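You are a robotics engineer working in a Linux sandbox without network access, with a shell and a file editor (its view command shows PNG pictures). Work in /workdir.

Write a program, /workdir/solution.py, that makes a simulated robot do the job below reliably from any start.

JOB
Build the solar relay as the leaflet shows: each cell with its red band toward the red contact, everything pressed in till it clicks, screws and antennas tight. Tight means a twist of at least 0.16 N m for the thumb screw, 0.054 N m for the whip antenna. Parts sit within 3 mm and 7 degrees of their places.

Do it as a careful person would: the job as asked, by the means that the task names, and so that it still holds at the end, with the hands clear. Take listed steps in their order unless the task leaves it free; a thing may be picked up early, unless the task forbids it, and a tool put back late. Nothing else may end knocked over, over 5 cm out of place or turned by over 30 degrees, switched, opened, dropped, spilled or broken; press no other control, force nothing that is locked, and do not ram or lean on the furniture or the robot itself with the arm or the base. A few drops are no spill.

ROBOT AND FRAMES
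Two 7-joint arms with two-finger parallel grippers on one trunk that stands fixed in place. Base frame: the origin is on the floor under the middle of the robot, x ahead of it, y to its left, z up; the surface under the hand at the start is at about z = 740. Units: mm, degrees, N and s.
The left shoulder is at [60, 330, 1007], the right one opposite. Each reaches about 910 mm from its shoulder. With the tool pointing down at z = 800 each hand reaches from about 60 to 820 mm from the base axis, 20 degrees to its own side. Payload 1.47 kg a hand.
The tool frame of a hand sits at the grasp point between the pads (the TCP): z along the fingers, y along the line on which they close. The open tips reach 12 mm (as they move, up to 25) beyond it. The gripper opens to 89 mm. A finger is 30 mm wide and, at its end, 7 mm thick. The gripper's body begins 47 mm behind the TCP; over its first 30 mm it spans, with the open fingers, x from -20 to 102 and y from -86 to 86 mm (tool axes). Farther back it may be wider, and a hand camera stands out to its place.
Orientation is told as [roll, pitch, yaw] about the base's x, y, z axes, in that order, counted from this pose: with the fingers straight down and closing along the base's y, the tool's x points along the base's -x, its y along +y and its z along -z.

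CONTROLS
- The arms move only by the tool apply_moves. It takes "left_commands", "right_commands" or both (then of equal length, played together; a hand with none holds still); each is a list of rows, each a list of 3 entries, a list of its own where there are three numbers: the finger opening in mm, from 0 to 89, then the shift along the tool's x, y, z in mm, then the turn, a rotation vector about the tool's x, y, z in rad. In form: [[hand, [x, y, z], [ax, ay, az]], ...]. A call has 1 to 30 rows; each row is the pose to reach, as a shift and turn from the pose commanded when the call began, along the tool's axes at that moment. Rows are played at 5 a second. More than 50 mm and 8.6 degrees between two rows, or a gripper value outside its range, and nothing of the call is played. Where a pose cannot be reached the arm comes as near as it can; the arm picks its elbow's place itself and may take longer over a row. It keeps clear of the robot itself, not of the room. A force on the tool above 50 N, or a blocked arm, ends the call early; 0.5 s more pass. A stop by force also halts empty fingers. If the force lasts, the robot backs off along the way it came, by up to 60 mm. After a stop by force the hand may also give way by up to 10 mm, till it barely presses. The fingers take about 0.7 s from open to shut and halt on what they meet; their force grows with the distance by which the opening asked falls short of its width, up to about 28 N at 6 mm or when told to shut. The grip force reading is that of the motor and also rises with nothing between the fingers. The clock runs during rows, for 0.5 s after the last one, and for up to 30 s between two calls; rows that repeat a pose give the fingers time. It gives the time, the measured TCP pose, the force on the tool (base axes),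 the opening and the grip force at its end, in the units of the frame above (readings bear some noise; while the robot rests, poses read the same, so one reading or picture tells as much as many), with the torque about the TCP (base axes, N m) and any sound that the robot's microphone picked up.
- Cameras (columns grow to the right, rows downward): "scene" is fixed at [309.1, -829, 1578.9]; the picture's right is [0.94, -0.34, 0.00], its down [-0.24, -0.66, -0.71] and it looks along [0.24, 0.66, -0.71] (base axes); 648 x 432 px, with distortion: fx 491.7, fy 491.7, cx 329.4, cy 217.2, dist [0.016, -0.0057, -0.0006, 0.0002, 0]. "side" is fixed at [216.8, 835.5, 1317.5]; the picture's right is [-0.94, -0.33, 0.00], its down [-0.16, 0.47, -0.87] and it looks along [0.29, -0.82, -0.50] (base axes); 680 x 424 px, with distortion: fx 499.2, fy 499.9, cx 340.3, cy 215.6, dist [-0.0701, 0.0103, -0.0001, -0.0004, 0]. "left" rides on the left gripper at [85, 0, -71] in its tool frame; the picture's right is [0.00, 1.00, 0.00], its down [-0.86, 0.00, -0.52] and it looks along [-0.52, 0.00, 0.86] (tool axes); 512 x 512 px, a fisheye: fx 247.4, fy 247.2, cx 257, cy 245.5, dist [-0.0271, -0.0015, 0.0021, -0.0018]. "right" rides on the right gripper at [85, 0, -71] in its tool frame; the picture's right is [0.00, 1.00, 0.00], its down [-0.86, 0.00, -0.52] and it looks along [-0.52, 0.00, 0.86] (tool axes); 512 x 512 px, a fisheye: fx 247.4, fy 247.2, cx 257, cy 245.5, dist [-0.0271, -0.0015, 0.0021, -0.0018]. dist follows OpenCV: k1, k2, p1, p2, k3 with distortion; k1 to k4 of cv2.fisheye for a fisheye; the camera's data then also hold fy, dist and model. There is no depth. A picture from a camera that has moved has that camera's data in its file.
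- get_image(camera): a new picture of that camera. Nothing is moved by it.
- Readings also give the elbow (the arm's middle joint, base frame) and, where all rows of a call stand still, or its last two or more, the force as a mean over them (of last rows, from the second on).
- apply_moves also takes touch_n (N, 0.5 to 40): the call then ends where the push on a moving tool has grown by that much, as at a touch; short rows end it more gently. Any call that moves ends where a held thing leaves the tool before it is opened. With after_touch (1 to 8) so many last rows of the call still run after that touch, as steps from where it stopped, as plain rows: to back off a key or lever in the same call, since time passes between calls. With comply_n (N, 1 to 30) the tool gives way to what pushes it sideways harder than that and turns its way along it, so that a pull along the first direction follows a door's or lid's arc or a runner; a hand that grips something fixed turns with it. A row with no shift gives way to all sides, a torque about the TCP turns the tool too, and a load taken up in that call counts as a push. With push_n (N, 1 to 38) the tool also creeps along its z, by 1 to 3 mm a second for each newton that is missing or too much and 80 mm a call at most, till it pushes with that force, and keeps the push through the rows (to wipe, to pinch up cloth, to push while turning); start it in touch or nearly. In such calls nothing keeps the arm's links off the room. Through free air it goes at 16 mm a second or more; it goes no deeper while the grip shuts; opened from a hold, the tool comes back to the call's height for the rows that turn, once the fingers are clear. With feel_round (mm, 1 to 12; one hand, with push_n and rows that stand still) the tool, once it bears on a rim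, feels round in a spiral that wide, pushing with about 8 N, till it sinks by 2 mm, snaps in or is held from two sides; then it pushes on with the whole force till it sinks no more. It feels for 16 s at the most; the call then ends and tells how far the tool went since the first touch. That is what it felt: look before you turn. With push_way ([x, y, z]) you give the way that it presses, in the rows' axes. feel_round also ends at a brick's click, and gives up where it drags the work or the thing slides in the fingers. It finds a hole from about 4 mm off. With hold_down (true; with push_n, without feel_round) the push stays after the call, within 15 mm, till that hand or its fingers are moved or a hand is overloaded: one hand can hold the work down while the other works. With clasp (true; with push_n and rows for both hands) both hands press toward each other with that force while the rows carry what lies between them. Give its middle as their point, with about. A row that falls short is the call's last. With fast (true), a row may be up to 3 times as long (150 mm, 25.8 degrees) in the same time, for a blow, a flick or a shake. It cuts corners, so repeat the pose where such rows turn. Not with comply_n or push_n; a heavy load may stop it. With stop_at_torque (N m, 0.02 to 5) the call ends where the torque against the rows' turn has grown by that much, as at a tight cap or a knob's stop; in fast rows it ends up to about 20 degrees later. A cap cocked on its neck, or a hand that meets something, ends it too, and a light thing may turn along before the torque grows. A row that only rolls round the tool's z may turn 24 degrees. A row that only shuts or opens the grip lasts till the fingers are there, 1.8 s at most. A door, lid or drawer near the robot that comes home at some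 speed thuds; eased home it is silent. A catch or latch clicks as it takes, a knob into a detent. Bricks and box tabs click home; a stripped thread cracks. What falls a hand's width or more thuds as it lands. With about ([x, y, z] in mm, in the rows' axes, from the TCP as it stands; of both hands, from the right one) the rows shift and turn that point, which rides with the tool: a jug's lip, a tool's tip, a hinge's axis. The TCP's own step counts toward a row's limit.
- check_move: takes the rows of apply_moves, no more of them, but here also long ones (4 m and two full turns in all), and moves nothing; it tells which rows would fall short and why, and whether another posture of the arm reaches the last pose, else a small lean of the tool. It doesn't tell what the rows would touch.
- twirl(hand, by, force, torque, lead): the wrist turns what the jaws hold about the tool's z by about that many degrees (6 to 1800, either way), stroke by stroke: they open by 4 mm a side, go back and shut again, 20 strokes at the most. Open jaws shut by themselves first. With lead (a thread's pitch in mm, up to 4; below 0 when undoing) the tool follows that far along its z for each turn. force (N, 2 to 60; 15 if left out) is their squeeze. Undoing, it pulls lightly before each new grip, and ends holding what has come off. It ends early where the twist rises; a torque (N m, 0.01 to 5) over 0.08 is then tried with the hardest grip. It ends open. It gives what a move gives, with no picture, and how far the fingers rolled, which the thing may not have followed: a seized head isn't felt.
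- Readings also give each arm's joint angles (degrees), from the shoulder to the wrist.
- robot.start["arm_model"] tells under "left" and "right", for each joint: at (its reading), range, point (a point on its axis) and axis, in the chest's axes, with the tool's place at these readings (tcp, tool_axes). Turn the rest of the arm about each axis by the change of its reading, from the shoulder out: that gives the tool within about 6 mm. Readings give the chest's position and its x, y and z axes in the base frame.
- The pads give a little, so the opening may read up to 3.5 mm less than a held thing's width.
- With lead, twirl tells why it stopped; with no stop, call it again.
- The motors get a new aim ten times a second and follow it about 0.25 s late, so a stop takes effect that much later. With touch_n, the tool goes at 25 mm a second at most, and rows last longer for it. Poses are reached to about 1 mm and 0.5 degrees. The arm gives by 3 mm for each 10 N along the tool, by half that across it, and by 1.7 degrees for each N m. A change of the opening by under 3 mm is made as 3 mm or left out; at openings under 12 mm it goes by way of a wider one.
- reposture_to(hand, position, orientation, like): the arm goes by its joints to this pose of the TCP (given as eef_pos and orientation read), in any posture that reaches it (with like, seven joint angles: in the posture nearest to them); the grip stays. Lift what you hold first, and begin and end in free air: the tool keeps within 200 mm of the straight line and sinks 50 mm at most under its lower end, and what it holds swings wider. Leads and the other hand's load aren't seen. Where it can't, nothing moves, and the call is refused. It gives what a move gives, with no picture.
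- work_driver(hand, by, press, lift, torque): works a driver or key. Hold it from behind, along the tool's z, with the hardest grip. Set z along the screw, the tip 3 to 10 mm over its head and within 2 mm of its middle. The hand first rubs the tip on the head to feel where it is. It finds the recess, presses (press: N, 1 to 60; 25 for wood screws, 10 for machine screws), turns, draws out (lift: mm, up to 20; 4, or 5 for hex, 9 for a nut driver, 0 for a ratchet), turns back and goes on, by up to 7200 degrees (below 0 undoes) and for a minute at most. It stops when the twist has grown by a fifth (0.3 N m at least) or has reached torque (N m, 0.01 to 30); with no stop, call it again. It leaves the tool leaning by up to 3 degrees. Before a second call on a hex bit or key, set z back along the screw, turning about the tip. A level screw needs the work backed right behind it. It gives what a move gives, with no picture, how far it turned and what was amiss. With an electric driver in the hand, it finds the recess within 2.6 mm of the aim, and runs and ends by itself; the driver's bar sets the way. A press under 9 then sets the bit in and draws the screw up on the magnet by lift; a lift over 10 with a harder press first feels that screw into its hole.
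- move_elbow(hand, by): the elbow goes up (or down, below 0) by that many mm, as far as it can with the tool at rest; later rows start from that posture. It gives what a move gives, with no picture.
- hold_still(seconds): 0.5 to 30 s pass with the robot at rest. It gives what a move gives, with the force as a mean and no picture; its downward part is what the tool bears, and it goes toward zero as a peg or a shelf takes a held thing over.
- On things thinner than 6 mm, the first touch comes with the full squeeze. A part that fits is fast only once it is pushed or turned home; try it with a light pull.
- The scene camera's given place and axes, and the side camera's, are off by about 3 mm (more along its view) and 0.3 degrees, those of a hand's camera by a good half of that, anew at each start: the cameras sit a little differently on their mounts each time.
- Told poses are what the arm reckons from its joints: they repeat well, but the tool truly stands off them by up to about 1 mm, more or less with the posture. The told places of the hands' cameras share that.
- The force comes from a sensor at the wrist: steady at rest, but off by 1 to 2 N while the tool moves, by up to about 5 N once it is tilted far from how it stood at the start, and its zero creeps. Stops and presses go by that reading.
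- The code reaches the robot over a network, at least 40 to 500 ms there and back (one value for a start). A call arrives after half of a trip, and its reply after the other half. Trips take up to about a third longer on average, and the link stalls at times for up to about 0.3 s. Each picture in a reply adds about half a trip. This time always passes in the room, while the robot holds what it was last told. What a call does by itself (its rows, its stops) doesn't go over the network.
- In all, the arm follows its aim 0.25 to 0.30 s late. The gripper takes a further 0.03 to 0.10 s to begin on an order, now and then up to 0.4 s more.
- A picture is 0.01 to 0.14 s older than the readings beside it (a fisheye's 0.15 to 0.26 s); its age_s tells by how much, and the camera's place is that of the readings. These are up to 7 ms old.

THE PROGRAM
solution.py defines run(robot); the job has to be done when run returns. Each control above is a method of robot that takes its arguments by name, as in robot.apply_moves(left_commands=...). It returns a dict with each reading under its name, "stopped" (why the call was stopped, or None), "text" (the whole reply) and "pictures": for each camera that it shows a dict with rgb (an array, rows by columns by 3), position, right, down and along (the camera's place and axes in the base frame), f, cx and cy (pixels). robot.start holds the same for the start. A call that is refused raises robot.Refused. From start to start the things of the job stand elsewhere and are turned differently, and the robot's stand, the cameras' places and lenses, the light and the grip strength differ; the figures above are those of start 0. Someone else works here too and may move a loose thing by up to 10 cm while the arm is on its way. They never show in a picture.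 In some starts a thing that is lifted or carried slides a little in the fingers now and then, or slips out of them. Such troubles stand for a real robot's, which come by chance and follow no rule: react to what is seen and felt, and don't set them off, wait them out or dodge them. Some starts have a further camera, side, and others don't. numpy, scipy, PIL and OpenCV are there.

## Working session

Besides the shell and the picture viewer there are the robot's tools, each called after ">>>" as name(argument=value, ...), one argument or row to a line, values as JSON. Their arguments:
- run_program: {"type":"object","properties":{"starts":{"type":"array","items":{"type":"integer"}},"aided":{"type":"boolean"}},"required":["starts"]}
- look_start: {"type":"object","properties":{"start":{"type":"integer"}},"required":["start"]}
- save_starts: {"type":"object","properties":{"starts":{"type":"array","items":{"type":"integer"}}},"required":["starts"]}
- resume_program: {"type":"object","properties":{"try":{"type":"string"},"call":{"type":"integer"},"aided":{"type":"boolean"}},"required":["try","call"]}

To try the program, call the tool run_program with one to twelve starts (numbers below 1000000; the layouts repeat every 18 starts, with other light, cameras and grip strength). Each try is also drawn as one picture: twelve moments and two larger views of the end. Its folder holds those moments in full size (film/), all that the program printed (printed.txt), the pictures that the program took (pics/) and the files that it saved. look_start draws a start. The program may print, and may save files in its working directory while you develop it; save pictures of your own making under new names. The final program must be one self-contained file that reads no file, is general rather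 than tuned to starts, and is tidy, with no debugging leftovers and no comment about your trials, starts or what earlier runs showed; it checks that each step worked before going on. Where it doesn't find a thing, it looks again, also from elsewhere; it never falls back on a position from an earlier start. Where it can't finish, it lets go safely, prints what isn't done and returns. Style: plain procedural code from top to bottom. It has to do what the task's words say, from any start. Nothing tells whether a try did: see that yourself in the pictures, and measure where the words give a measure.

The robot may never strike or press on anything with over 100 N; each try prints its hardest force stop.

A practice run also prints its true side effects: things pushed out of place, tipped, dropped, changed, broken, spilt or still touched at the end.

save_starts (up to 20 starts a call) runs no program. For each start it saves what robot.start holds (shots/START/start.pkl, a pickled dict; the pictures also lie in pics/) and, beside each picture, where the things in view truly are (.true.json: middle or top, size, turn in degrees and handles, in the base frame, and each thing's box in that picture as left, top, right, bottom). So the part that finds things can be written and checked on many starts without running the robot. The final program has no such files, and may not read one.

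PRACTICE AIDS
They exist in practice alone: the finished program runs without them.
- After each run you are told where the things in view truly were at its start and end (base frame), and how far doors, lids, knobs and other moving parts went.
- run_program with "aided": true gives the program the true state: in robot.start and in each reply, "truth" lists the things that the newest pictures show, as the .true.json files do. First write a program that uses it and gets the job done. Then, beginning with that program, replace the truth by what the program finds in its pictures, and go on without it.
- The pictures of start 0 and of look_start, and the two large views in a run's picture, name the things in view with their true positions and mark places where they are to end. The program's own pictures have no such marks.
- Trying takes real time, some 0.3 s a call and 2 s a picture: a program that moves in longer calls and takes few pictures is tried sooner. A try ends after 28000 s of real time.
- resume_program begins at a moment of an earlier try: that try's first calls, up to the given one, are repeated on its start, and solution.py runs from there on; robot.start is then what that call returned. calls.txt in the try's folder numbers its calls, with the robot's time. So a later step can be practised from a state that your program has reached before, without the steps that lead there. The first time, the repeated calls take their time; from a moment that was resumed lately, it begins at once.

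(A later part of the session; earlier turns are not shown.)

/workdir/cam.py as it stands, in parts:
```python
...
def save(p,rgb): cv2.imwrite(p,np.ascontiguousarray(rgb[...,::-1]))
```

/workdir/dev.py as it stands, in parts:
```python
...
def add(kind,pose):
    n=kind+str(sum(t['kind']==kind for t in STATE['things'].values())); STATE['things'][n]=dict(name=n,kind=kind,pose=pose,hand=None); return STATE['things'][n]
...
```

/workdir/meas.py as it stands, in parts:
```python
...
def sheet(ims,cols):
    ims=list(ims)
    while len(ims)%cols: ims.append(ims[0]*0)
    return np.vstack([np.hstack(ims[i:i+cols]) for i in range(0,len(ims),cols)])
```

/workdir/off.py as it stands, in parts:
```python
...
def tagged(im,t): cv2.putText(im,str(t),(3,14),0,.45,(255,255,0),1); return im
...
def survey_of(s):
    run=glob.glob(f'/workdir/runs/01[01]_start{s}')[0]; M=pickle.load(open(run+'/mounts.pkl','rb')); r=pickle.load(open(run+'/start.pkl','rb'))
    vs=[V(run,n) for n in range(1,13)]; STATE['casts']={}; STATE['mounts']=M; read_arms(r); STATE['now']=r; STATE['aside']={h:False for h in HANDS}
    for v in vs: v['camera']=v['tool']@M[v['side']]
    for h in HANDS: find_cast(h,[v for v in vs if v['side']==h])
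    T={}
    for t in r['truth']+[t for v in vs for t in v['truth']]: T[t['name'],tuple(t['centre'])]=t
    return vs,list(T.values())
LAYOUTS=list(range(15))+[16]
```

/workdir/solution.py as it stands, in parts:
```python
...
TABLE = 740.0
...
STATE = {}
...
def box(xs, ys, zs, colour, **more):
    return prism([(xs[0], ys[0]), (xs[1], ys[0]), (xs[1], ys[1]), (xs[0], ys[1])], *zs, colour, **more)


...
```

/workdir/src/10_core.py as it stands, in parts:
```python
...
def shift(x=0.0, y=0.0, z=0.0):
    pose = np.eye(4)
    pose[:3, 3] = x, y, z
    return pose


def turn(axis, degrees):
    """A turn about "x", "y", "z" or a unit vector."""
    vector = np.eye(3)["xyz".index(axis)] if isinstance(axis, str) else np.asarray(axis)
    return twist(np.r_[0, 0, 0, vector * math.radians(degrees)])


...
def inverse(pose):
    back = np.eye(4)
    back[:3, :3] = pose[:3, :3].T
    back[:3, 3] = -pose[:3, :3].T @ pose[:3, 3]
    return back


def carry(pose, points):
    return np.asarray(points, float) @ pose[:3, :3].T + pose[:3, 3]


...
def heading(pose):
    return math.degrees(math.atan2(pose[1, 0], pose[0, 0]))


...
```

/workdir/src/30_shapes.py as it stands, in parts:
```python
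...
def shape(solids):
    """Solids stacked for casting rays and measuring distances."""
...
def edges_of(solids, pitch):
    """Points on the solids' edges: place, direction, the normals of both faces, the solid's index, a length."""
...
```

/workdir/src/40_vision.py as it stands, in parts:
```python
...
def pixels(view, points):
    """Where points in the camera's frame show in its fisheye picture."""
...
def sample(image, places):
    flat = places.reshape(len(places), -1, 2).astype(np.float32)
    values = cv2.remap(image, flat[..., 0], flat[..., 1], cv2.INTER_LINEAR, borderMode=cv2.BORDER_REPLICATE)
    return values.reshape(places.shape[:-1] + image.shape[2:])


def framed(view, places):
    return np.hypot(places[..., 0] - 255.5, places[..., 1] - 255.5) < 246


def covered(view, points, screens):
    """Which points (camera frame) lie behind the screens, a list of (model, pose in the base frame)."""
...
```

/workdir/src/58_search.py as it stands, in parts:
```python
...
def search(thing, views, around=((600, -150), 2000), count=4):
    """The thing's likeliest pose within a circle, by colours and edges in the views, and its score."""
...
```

View /workdir/v/a.png

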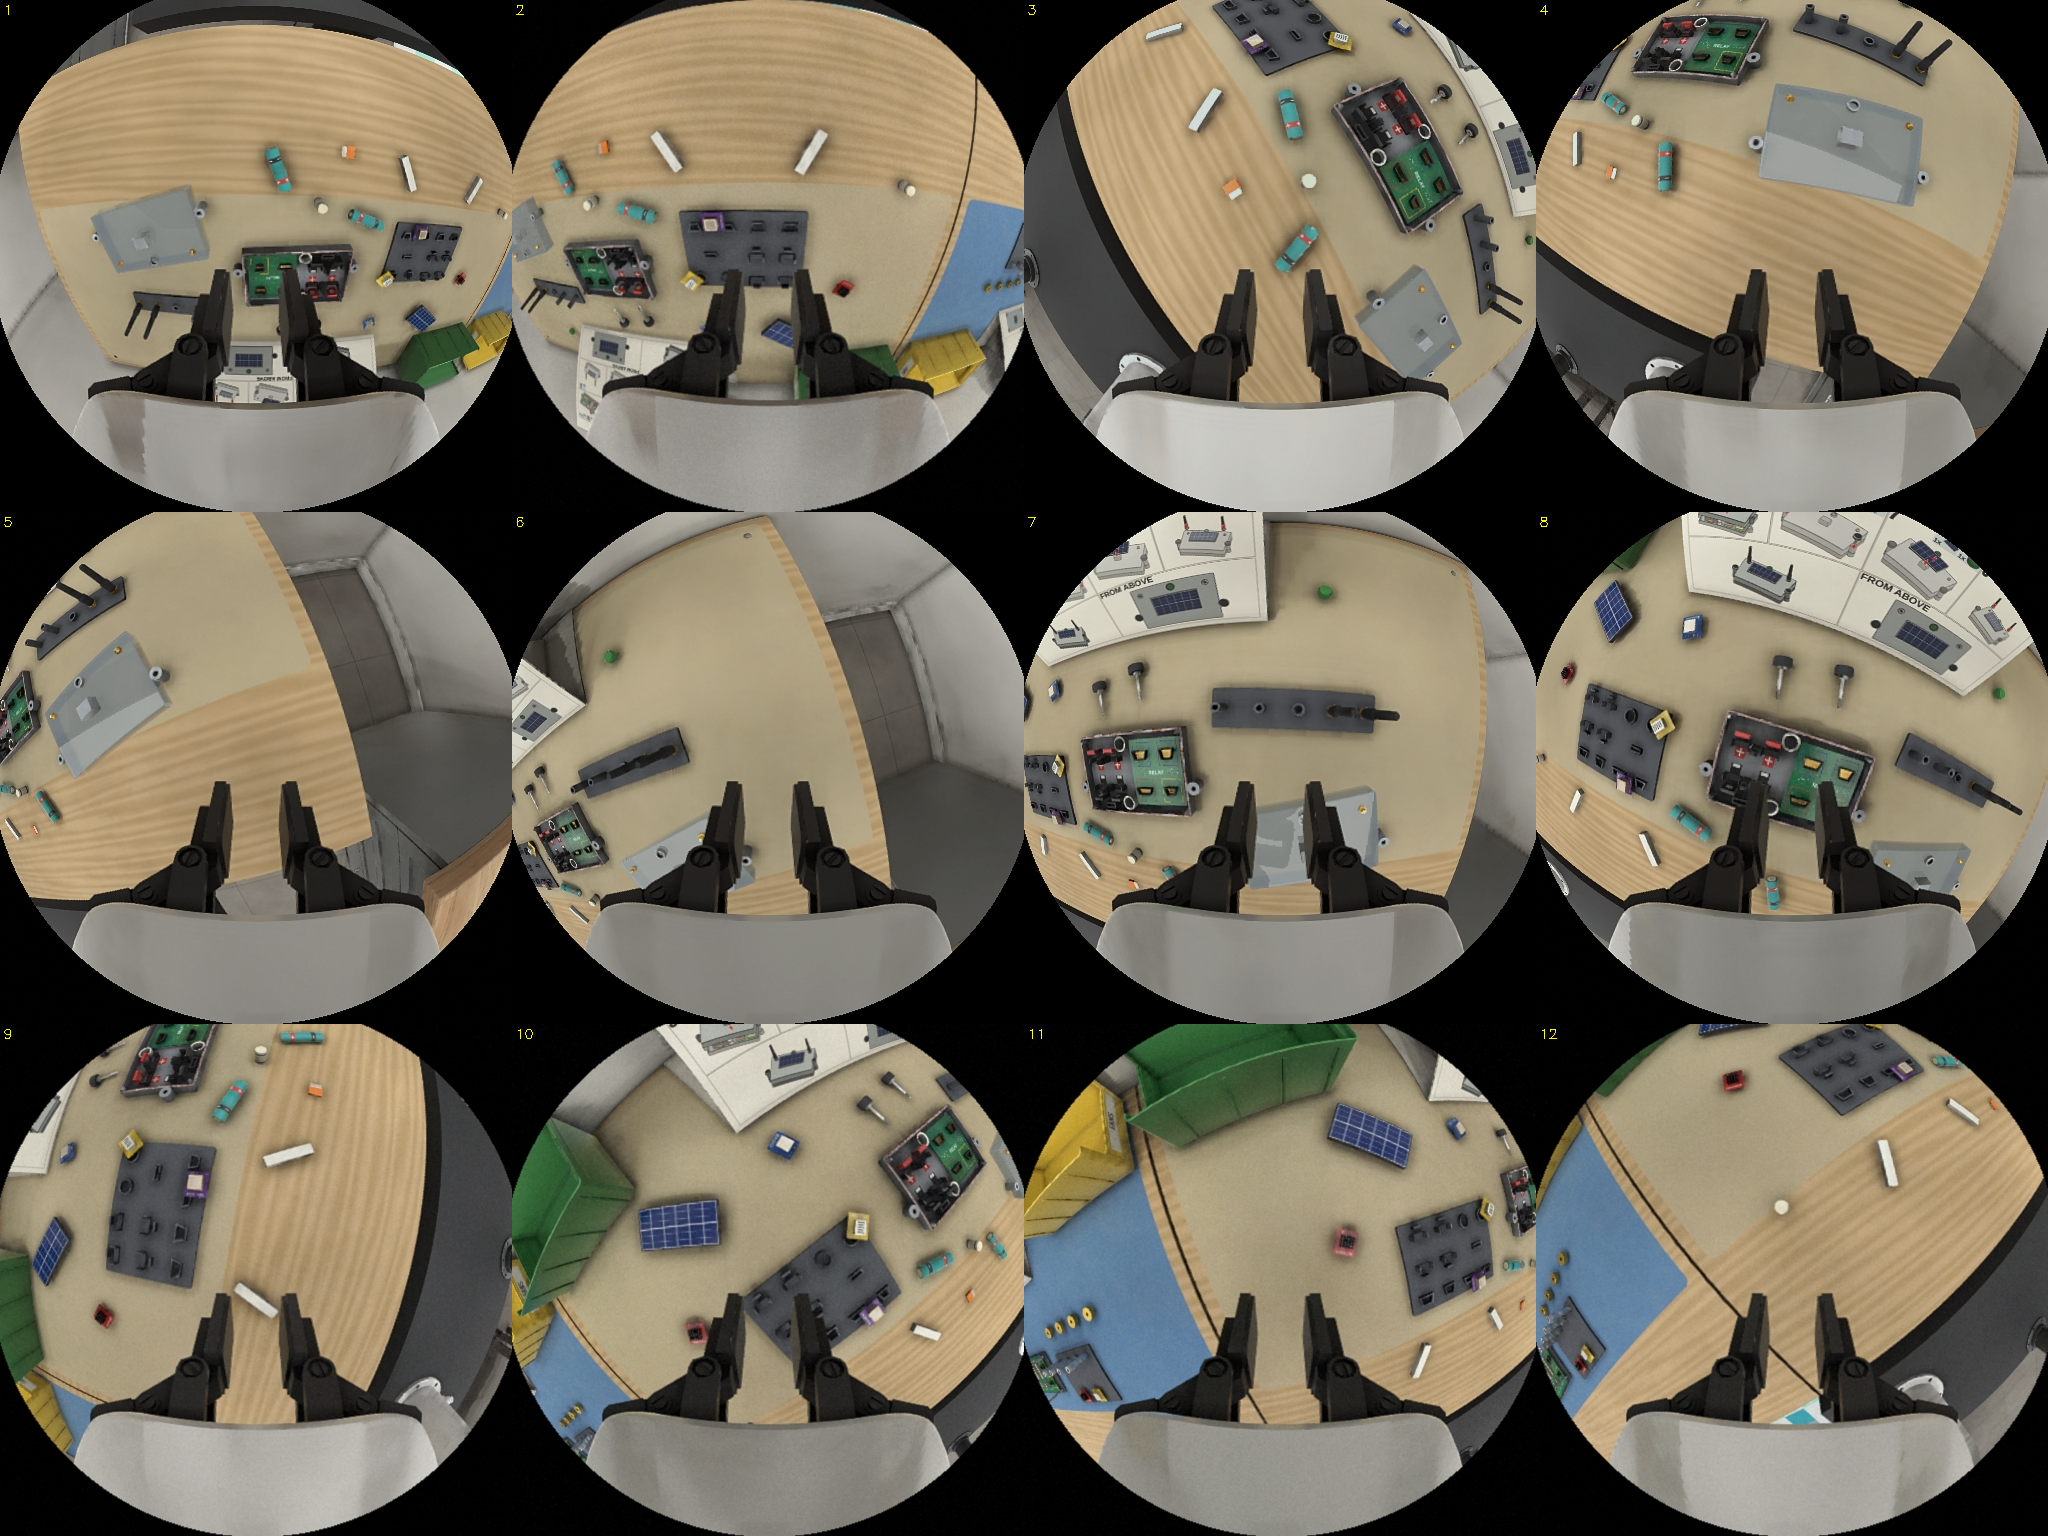

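```bash
cd /workdir && export OMP_NUM_THREADS=1 OPENBLAS_NUM_THREADS=1 && cat > t4.py <<'E'
from off import *
np.set_printoptions(suppress=True,linewidth=200,precision=2)
ims=[]
for s in map(int,sys.argv[2:]):
    vs,T=survey_of(s); STATE['things']={}
    out=[]
    for k in 'leaflet bin tray rack'.split():
        th=add(k,None); th['pose'],sc=search(th,vs,count=2); 
        L=STATE['things']['leaflet0']['pose']; P=inverse(L)@th['pose'] if k!='leaflet' else L
        out.append(f"{k} {P[:2,3].round()} {heading(P):.1f} ({sc:.2f})")
    rel=carry(inverse(L),[t['centre'] for t in T])
    print(s,' '.join(out),rel.min(0)[:2].round(),rel.max(0)[:2].round(),flush=True)
    g=np.stack(np.meshgrid(np.arange(260,-640,-3.),np.arange(750,-750,-3.),indexing='ij'),-1); G=carry(L,np.dstack([g,g[...,:1]*0])); G[...,2]=TABLE
    st=[]
    for v in vs:
        p=carry(inverse(v['camera']),G); u=pixels(v,p); ok=framed(v,u)&~covered(v,p.reshape(-1,3),[v['hand']]).reshape(p.shape[:2])&(np.linalg.norm(p,axis=-1)<650)
        c=sample(v['image'],u); c[~ok]=np.nan; st.append(c)
    im=np.nan_to_num(np.nanmedian(st,0)).clip(0,255).astype(np.uint8)
    cv2.rectangle(im,(50,20),(450,286),(255,0,0),1)
    ims.append(tagged(im,s))
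save(f'v/a{sys.argv[1]}.png',sheet(ims,4))
E
(python t4.py 0 0 1 2 3 4 5 6 7 2>/dev/null & python t4.py 1 8 9 10 11 12 13 14 16 2>/dev/null; wait)
```

```text
0 leaflet [ 799. -130.] -1.4 (0.66) bin [101. 502.] 92.9 (0.50) tray [-238.  255.] 1.2 (0.86) rack [ -78. -228.] 1.4 (1.30) [-464. -388.] [-25. 494.]
8 leaflet [ 797. -266.] -0.0 (0.71) bin [135. 415.] 89.6 (0.47) tray [-341.  184.] -0.7 (0.94) rack [ -81. -263.] 0.0 (1.55) [-380. -301.] [ -1. 449.]
9 leaflet [ 803. -162.] -0.4 (0.55) bin [109. 408.] 87.7 (0.71) tray [-226.  267.] 0.9 (0.95) rack [-138. -307.] -0.4 (1.37) [-393. -416.] [-25. 451.]
1 leaflet [ 896. -279.] 0.3 (0.61) bin [120. 596.] 91.7 (0.48) tray [-327.  360.] 179.4 (0.94) rack [-181. -195.] 2.5 (1.34) [-530. -344.] [-152.  535.]
10 leaflet [ 794. -259.] 0.1 (0.85) bin [140. 406.] -88.2 (0.49) tray [-227.  237.] -0.2 (0.89) rack [ -68. -262.] -10.0 (1.41) [-441. -279.] [-38. 439.]
2 leaflet [ 800. -238.] 0.4 (0.70) bin [137. 385.] 88.9 (0.49) tray [-232.  218.] -0.6 (0.85) rack [ -83. -338.] -0.2 (1.37) [-423. -364.] [ 65. 400.]
11 leaflet [ 791. -143.] -0.7 (0.77) bin [120. 437.] -88.2 (0.51) tray [-226.  271.] 0.7 (0.93) rack [ -41. -233.] 0.6 (1.29) [-424. -276.] [-70. 535.]
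3 leaflet [ 790. -196.] -1.6 (0.72) bin [126. 452.] -86.3 (0.52) tray [-221.  264.] -175.8 (0.92) rack [ -61. -191.] 2.9 (1.23) [-425. -335.] [ 64. 523.]
12 leaflet [ 800. -110.] 2.0 (0.63) bin [128. 405.] 88.6 (0.55) tray [-242.  287.] 0.6 (0.89) rack [-129. -266.] 13.2 (1.40) [-444. -455.] [  9. 460.]
4 leaflet [ 792. -175.] 3.4 (0.63) bin [159. 419.] 89.0 (0.45) tray [-204.  263.] -2.8 (0.93) rack [-117. -284.] -5.8 (1.41) [-381. -387.] [ 75. 524.]
13 leaflet [ 797. -150.] 0.1 (0.74) bin [129. 402.] -87.5 (0.44) tray [-216.  242.] 176.7 (0.86) rack [-154.   -7.] -178.1 (0.57) [-457. -306.] [  8. 446.]
5 leaflet [ 790. -171.] 0.6 (0.62) bin [123. 484.] 91.1 (0.48) tray [-221.  252.] 179.3 (1.01) rack [ -76. -256.] -0.8 (1.15) [-382. -324.] [ 82. 466.]
14 leaflet [ 797. -163.] -0.0 (0.69) bin [223. 489.] -87.8 (0.42) tray [-229.  244.] -179.9 (0.84) rack [ -83. -220.] -5.8 (1.25) [-449. -339.] [-14. 450.]
6 leaflet [ 805. -192.] 0.1 (0.68) bin [121. 444.] -87.7 (0.49) tray [-239.  259.] -0.8 (0.83) rack [-115. -244.] -2.1 (1.42) [-419. -284.] [ 42. 493.]
7 leaflet [ 799. -146.] -0.7 (0.75) bin [124. 400.] -87.7 (0.47) tray [-246.  183.] -4.3 (0.85) rack [ -78. -282.] 0.7 (1.34) [-477. -379.] [-36. 422.]
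16 leaflet [ 798. -116.] 0.2 (0.86) bin [129. 399.] -2.4 (0.57) tray [-229.  246.] -0.2 (0.91) rack [ -57. -302.] 8.3 (1.23) [-415. -261.] [ -4. 445.]
```

```bash
cd /workdir && python -c "
import cv2,numpy as np
cv2.imwrite('v/a.png',np.vstack([cv2.imread('v/a0.png'),cv2.imread('v/a1.png')]))"
```

```text
(no output)
```

View /workdir/v/a.png

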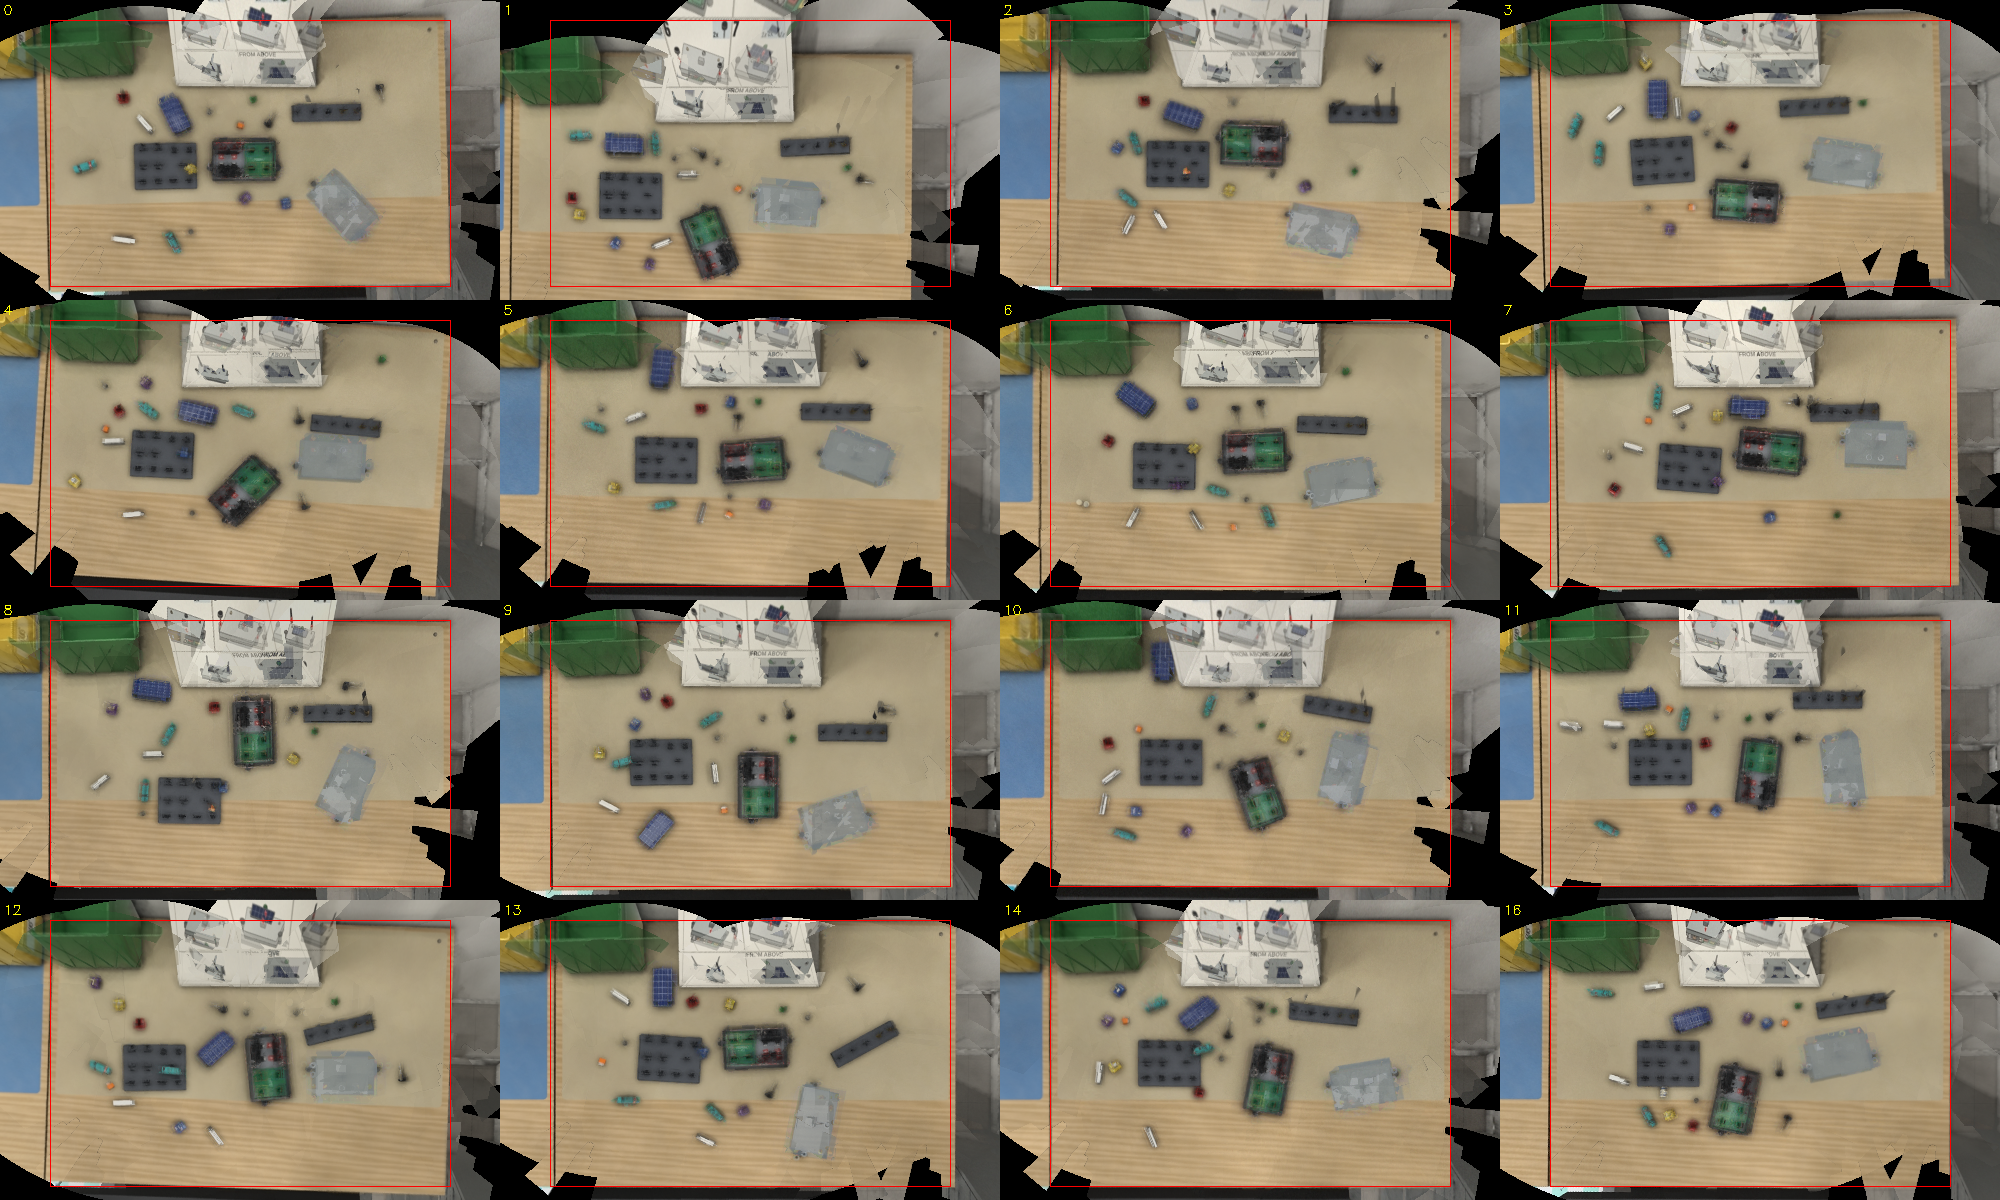

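```bash
cd /workdir && export OMP_NUM_THREADS=1 OPENBLAS_NUM_THREADS=1 && cat > t4.py <<'E'
from off import *
import warnings; warnings.simplefilter('ignore')
np.set_printoptions(suppress=True,linewidth=200,precision=2)
def ortho(vs,G,far=650):
    st=[]
    for v in vs:
        p=carry(inverse(v['camera']),G); u=pixels(v,p); ok=framed(v,u)&~covered(v,p.reshape(-1,3),[v['hand']]).reshape(p.shape[:2])&(np.linalg.norm(p,axis=-1)<far)
        c=sample(v['image'],u); c[~ok]=np.nan; st.append(c)
    return np.nan_to_num(np.nanmedian(st,0))
if __name__=='__main__':
  out={}
  for s in LAYOUTS:
    vs,T=survey_of(s)
    xs,ys=np.arange(380,1060,4.),np.arange(-950,600,4.); g=np.stack(np.meshgrid(xs,ys,indexing='ij'),-1); im=ortho(vs,np.dstack([g,g[...,:1]*0+TABLE]))+1
    r,gg,b=im.transpose(2,0,1); mat=((abs(r/gg-1.077)<.045)&(abs(b/gg-.814)<.05)&(gg>60)).astype(np.float32)
    py=mat[(xs>480)&(xs<780)].mean(0); py2=ys[py>.4]; 
    fr=[xs[np.argmax(mat[:,(ys>a)&(ys<a+150)].mean(1)>.5)] for a in (py2[0]+20,py2[-1]-170)]
    bk=xs[mat[:,(ys>py2[0]+30)&(ys<py2[0]+250)].mean(1)>.5][-1]
    print(s,py2[0],py2[-1],py2[-1]-py2[0],(py2[0]+py2[-1])/2,fr,bk,STATE['now']['chest position'],STATE['now']['chest axes'][0]); out[s]=(py2[0]+py2[-1])/2
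  pickle.dump(out,open('v/benchy.pkl','wb'))
E
python t4.py
```

```text
0 -694.0 462.0 1156.0 -116.0 [np.float64(460.0), np.float64(460.0)] 980.0 [0.1, 0.1, 1007.0] [1.0, -0.0002, 0.0]
1 -766.0 410.0 1176.0 -178.0 [np.float64(460.0), np.float64(460.0)] 1000.0 [0.0, -0.0, 1007.0] [1.0, -0.0002, 0.0]
2 -866.0 310.0 1176.0 -278.0 [np.float64(460.0), np.float64(460.0)] 980.0 [0.0, 0.0, 1007.0] [1.0, -0.0002, 0.0]
3 -766.0 458.0 1224.0 -154.0 [np.float64(460.0), np.float64(460.0)] 1000.0 [-0.2, 0.2, 1007.1] [1.0, -0.0002, 0.0]
4 -746.0 458.0 1204.0 -144.0 [np.float64(460.0), np.float64(464.0)] 984.0 [0.2, -0.1, 1007.1] [1.0, -0.0002, 0.0]
5 -766.0 414.0 1180.0 -176.0 [np.float64(460.0), np.float64(464.0)] 980.0 [-0.1, -0.0, 1006.9] [1.0, -0.0002, 0.0]
6 -766.0 458.0 1224.0 -154.0 [np.float64(460.0), np.float64(460.0)] 980.0 [0.1, 0.0, 1007.1] [1.0, -0.0002, 0.0]
7 -742.0 458.0 1200.0 -142.0 [np.float64(460.0), np.float64(460.0)] 1000.0 [-0.0, -0.0, 1007.0] [1.0, -0.0002, 0.0]
8 -866.0 358.0 1224.0 -254.0 [np.float64(460.0), np.float64(460.0)] 996.0 [-0.2, -0.1, 1007.0] [1.0, -0.0002, 0.0]
9 -766.0 458.0 1224.0 -154.0 [np.float64(460.0), np.float64(460.0)] 980.0 [-0.1, -0.0, 1007.0] [1.0, 0.0, 0.0]
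10 -842.0 314.0 1156.0 -264.0 [np.float64(460.0), np.float64(460.0)] 1000.0 [0.0, -0.0, 1007.0] [1.0, -0.0002, 0.0]
11 -694.0 462.0 1156.0 -116.0 [np.float64(460.0), np.float64(460.0)] 980.0 [-0.1, -0.0, 1007.0] [1.0, -0.0002, 0.0]
12 -694.0 462.0 1156.0 -116.0 [np.float64(460.0), np.float64(460.0)] 980.0 [-0.1, 0.2, 1006.9] [1.0, -0.0002, 0.0]
13 -766.0 458.0 1224.0 -154.0 [np.float64(460.0), np.float64(460.0)] 980.0 [0.0, 0.1, 1007.1] [1.0, -0.0002, 0.0]
14 -766.0 458.0 1224.0 -154.0 [np.float64(460.0), np.float64(460.0)] 980.0 [0.1, -0.1, 1006.9] [1.0, -0.0002, 0.0]
16 -694.0 506.0 1200.0 -94.0 [np.float64(460.0), np.float64(460.0)] 980.0 [0.0, -0.1, 1006.9] [1.0, -0.0002, 0.0]
```

```bash
cd /workdir && export OMP_NUM_THREADS=1 OPENBLAS_NUM_THREADS=1 && cat > t5.py <<'E'
from t4 import *
BY={0:-114,1:-186,2:-286,3:-186,4:-166,5:-186,6:-186,7:-162,8:-286,9:-186,10:-262,11:-114,12:-114,13:-186,14:-186,16:-114}
def wire(v,solids,P,s=2,col=(255,0,255)):
    im=cv2.resize(np.clip(255*(v['image']/255)**.8,0,255).astype(np.uint8),None,fx=s,fy=s,interpolation=cv2.INTER_CUBIC)
    e=edges_of(solids,4); u=(pixels(v,carry(inverse(v['camera'])@P,e[:,:3]))+.5)*s-.5
    for p in u: cv2.circle(im,tuple((p*16).astype(int)),14,col,-1,cv2.LINE_AA,4)
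    return im
if __name__=='__main__':
  ims=[]
  for s,ns in ((6,(9,10)),(2,(9,10)),(0,(9,10))):
    vs,T=survey_of(s); B=shift(600,BY[s],TABLE)
    sol=[box((0,297),(-210,210),(-3,0),'paper',place=shift(197,0,4)@turn('y',-61)),box((240,385),(330,570),(0,120),'green')]
    for n in ns: ims.append(wire(vs[n],sol,B)[:600])
  save('v/a.png',sheet(ims,2))
E
python t5.py
```

```text
(no output)
```

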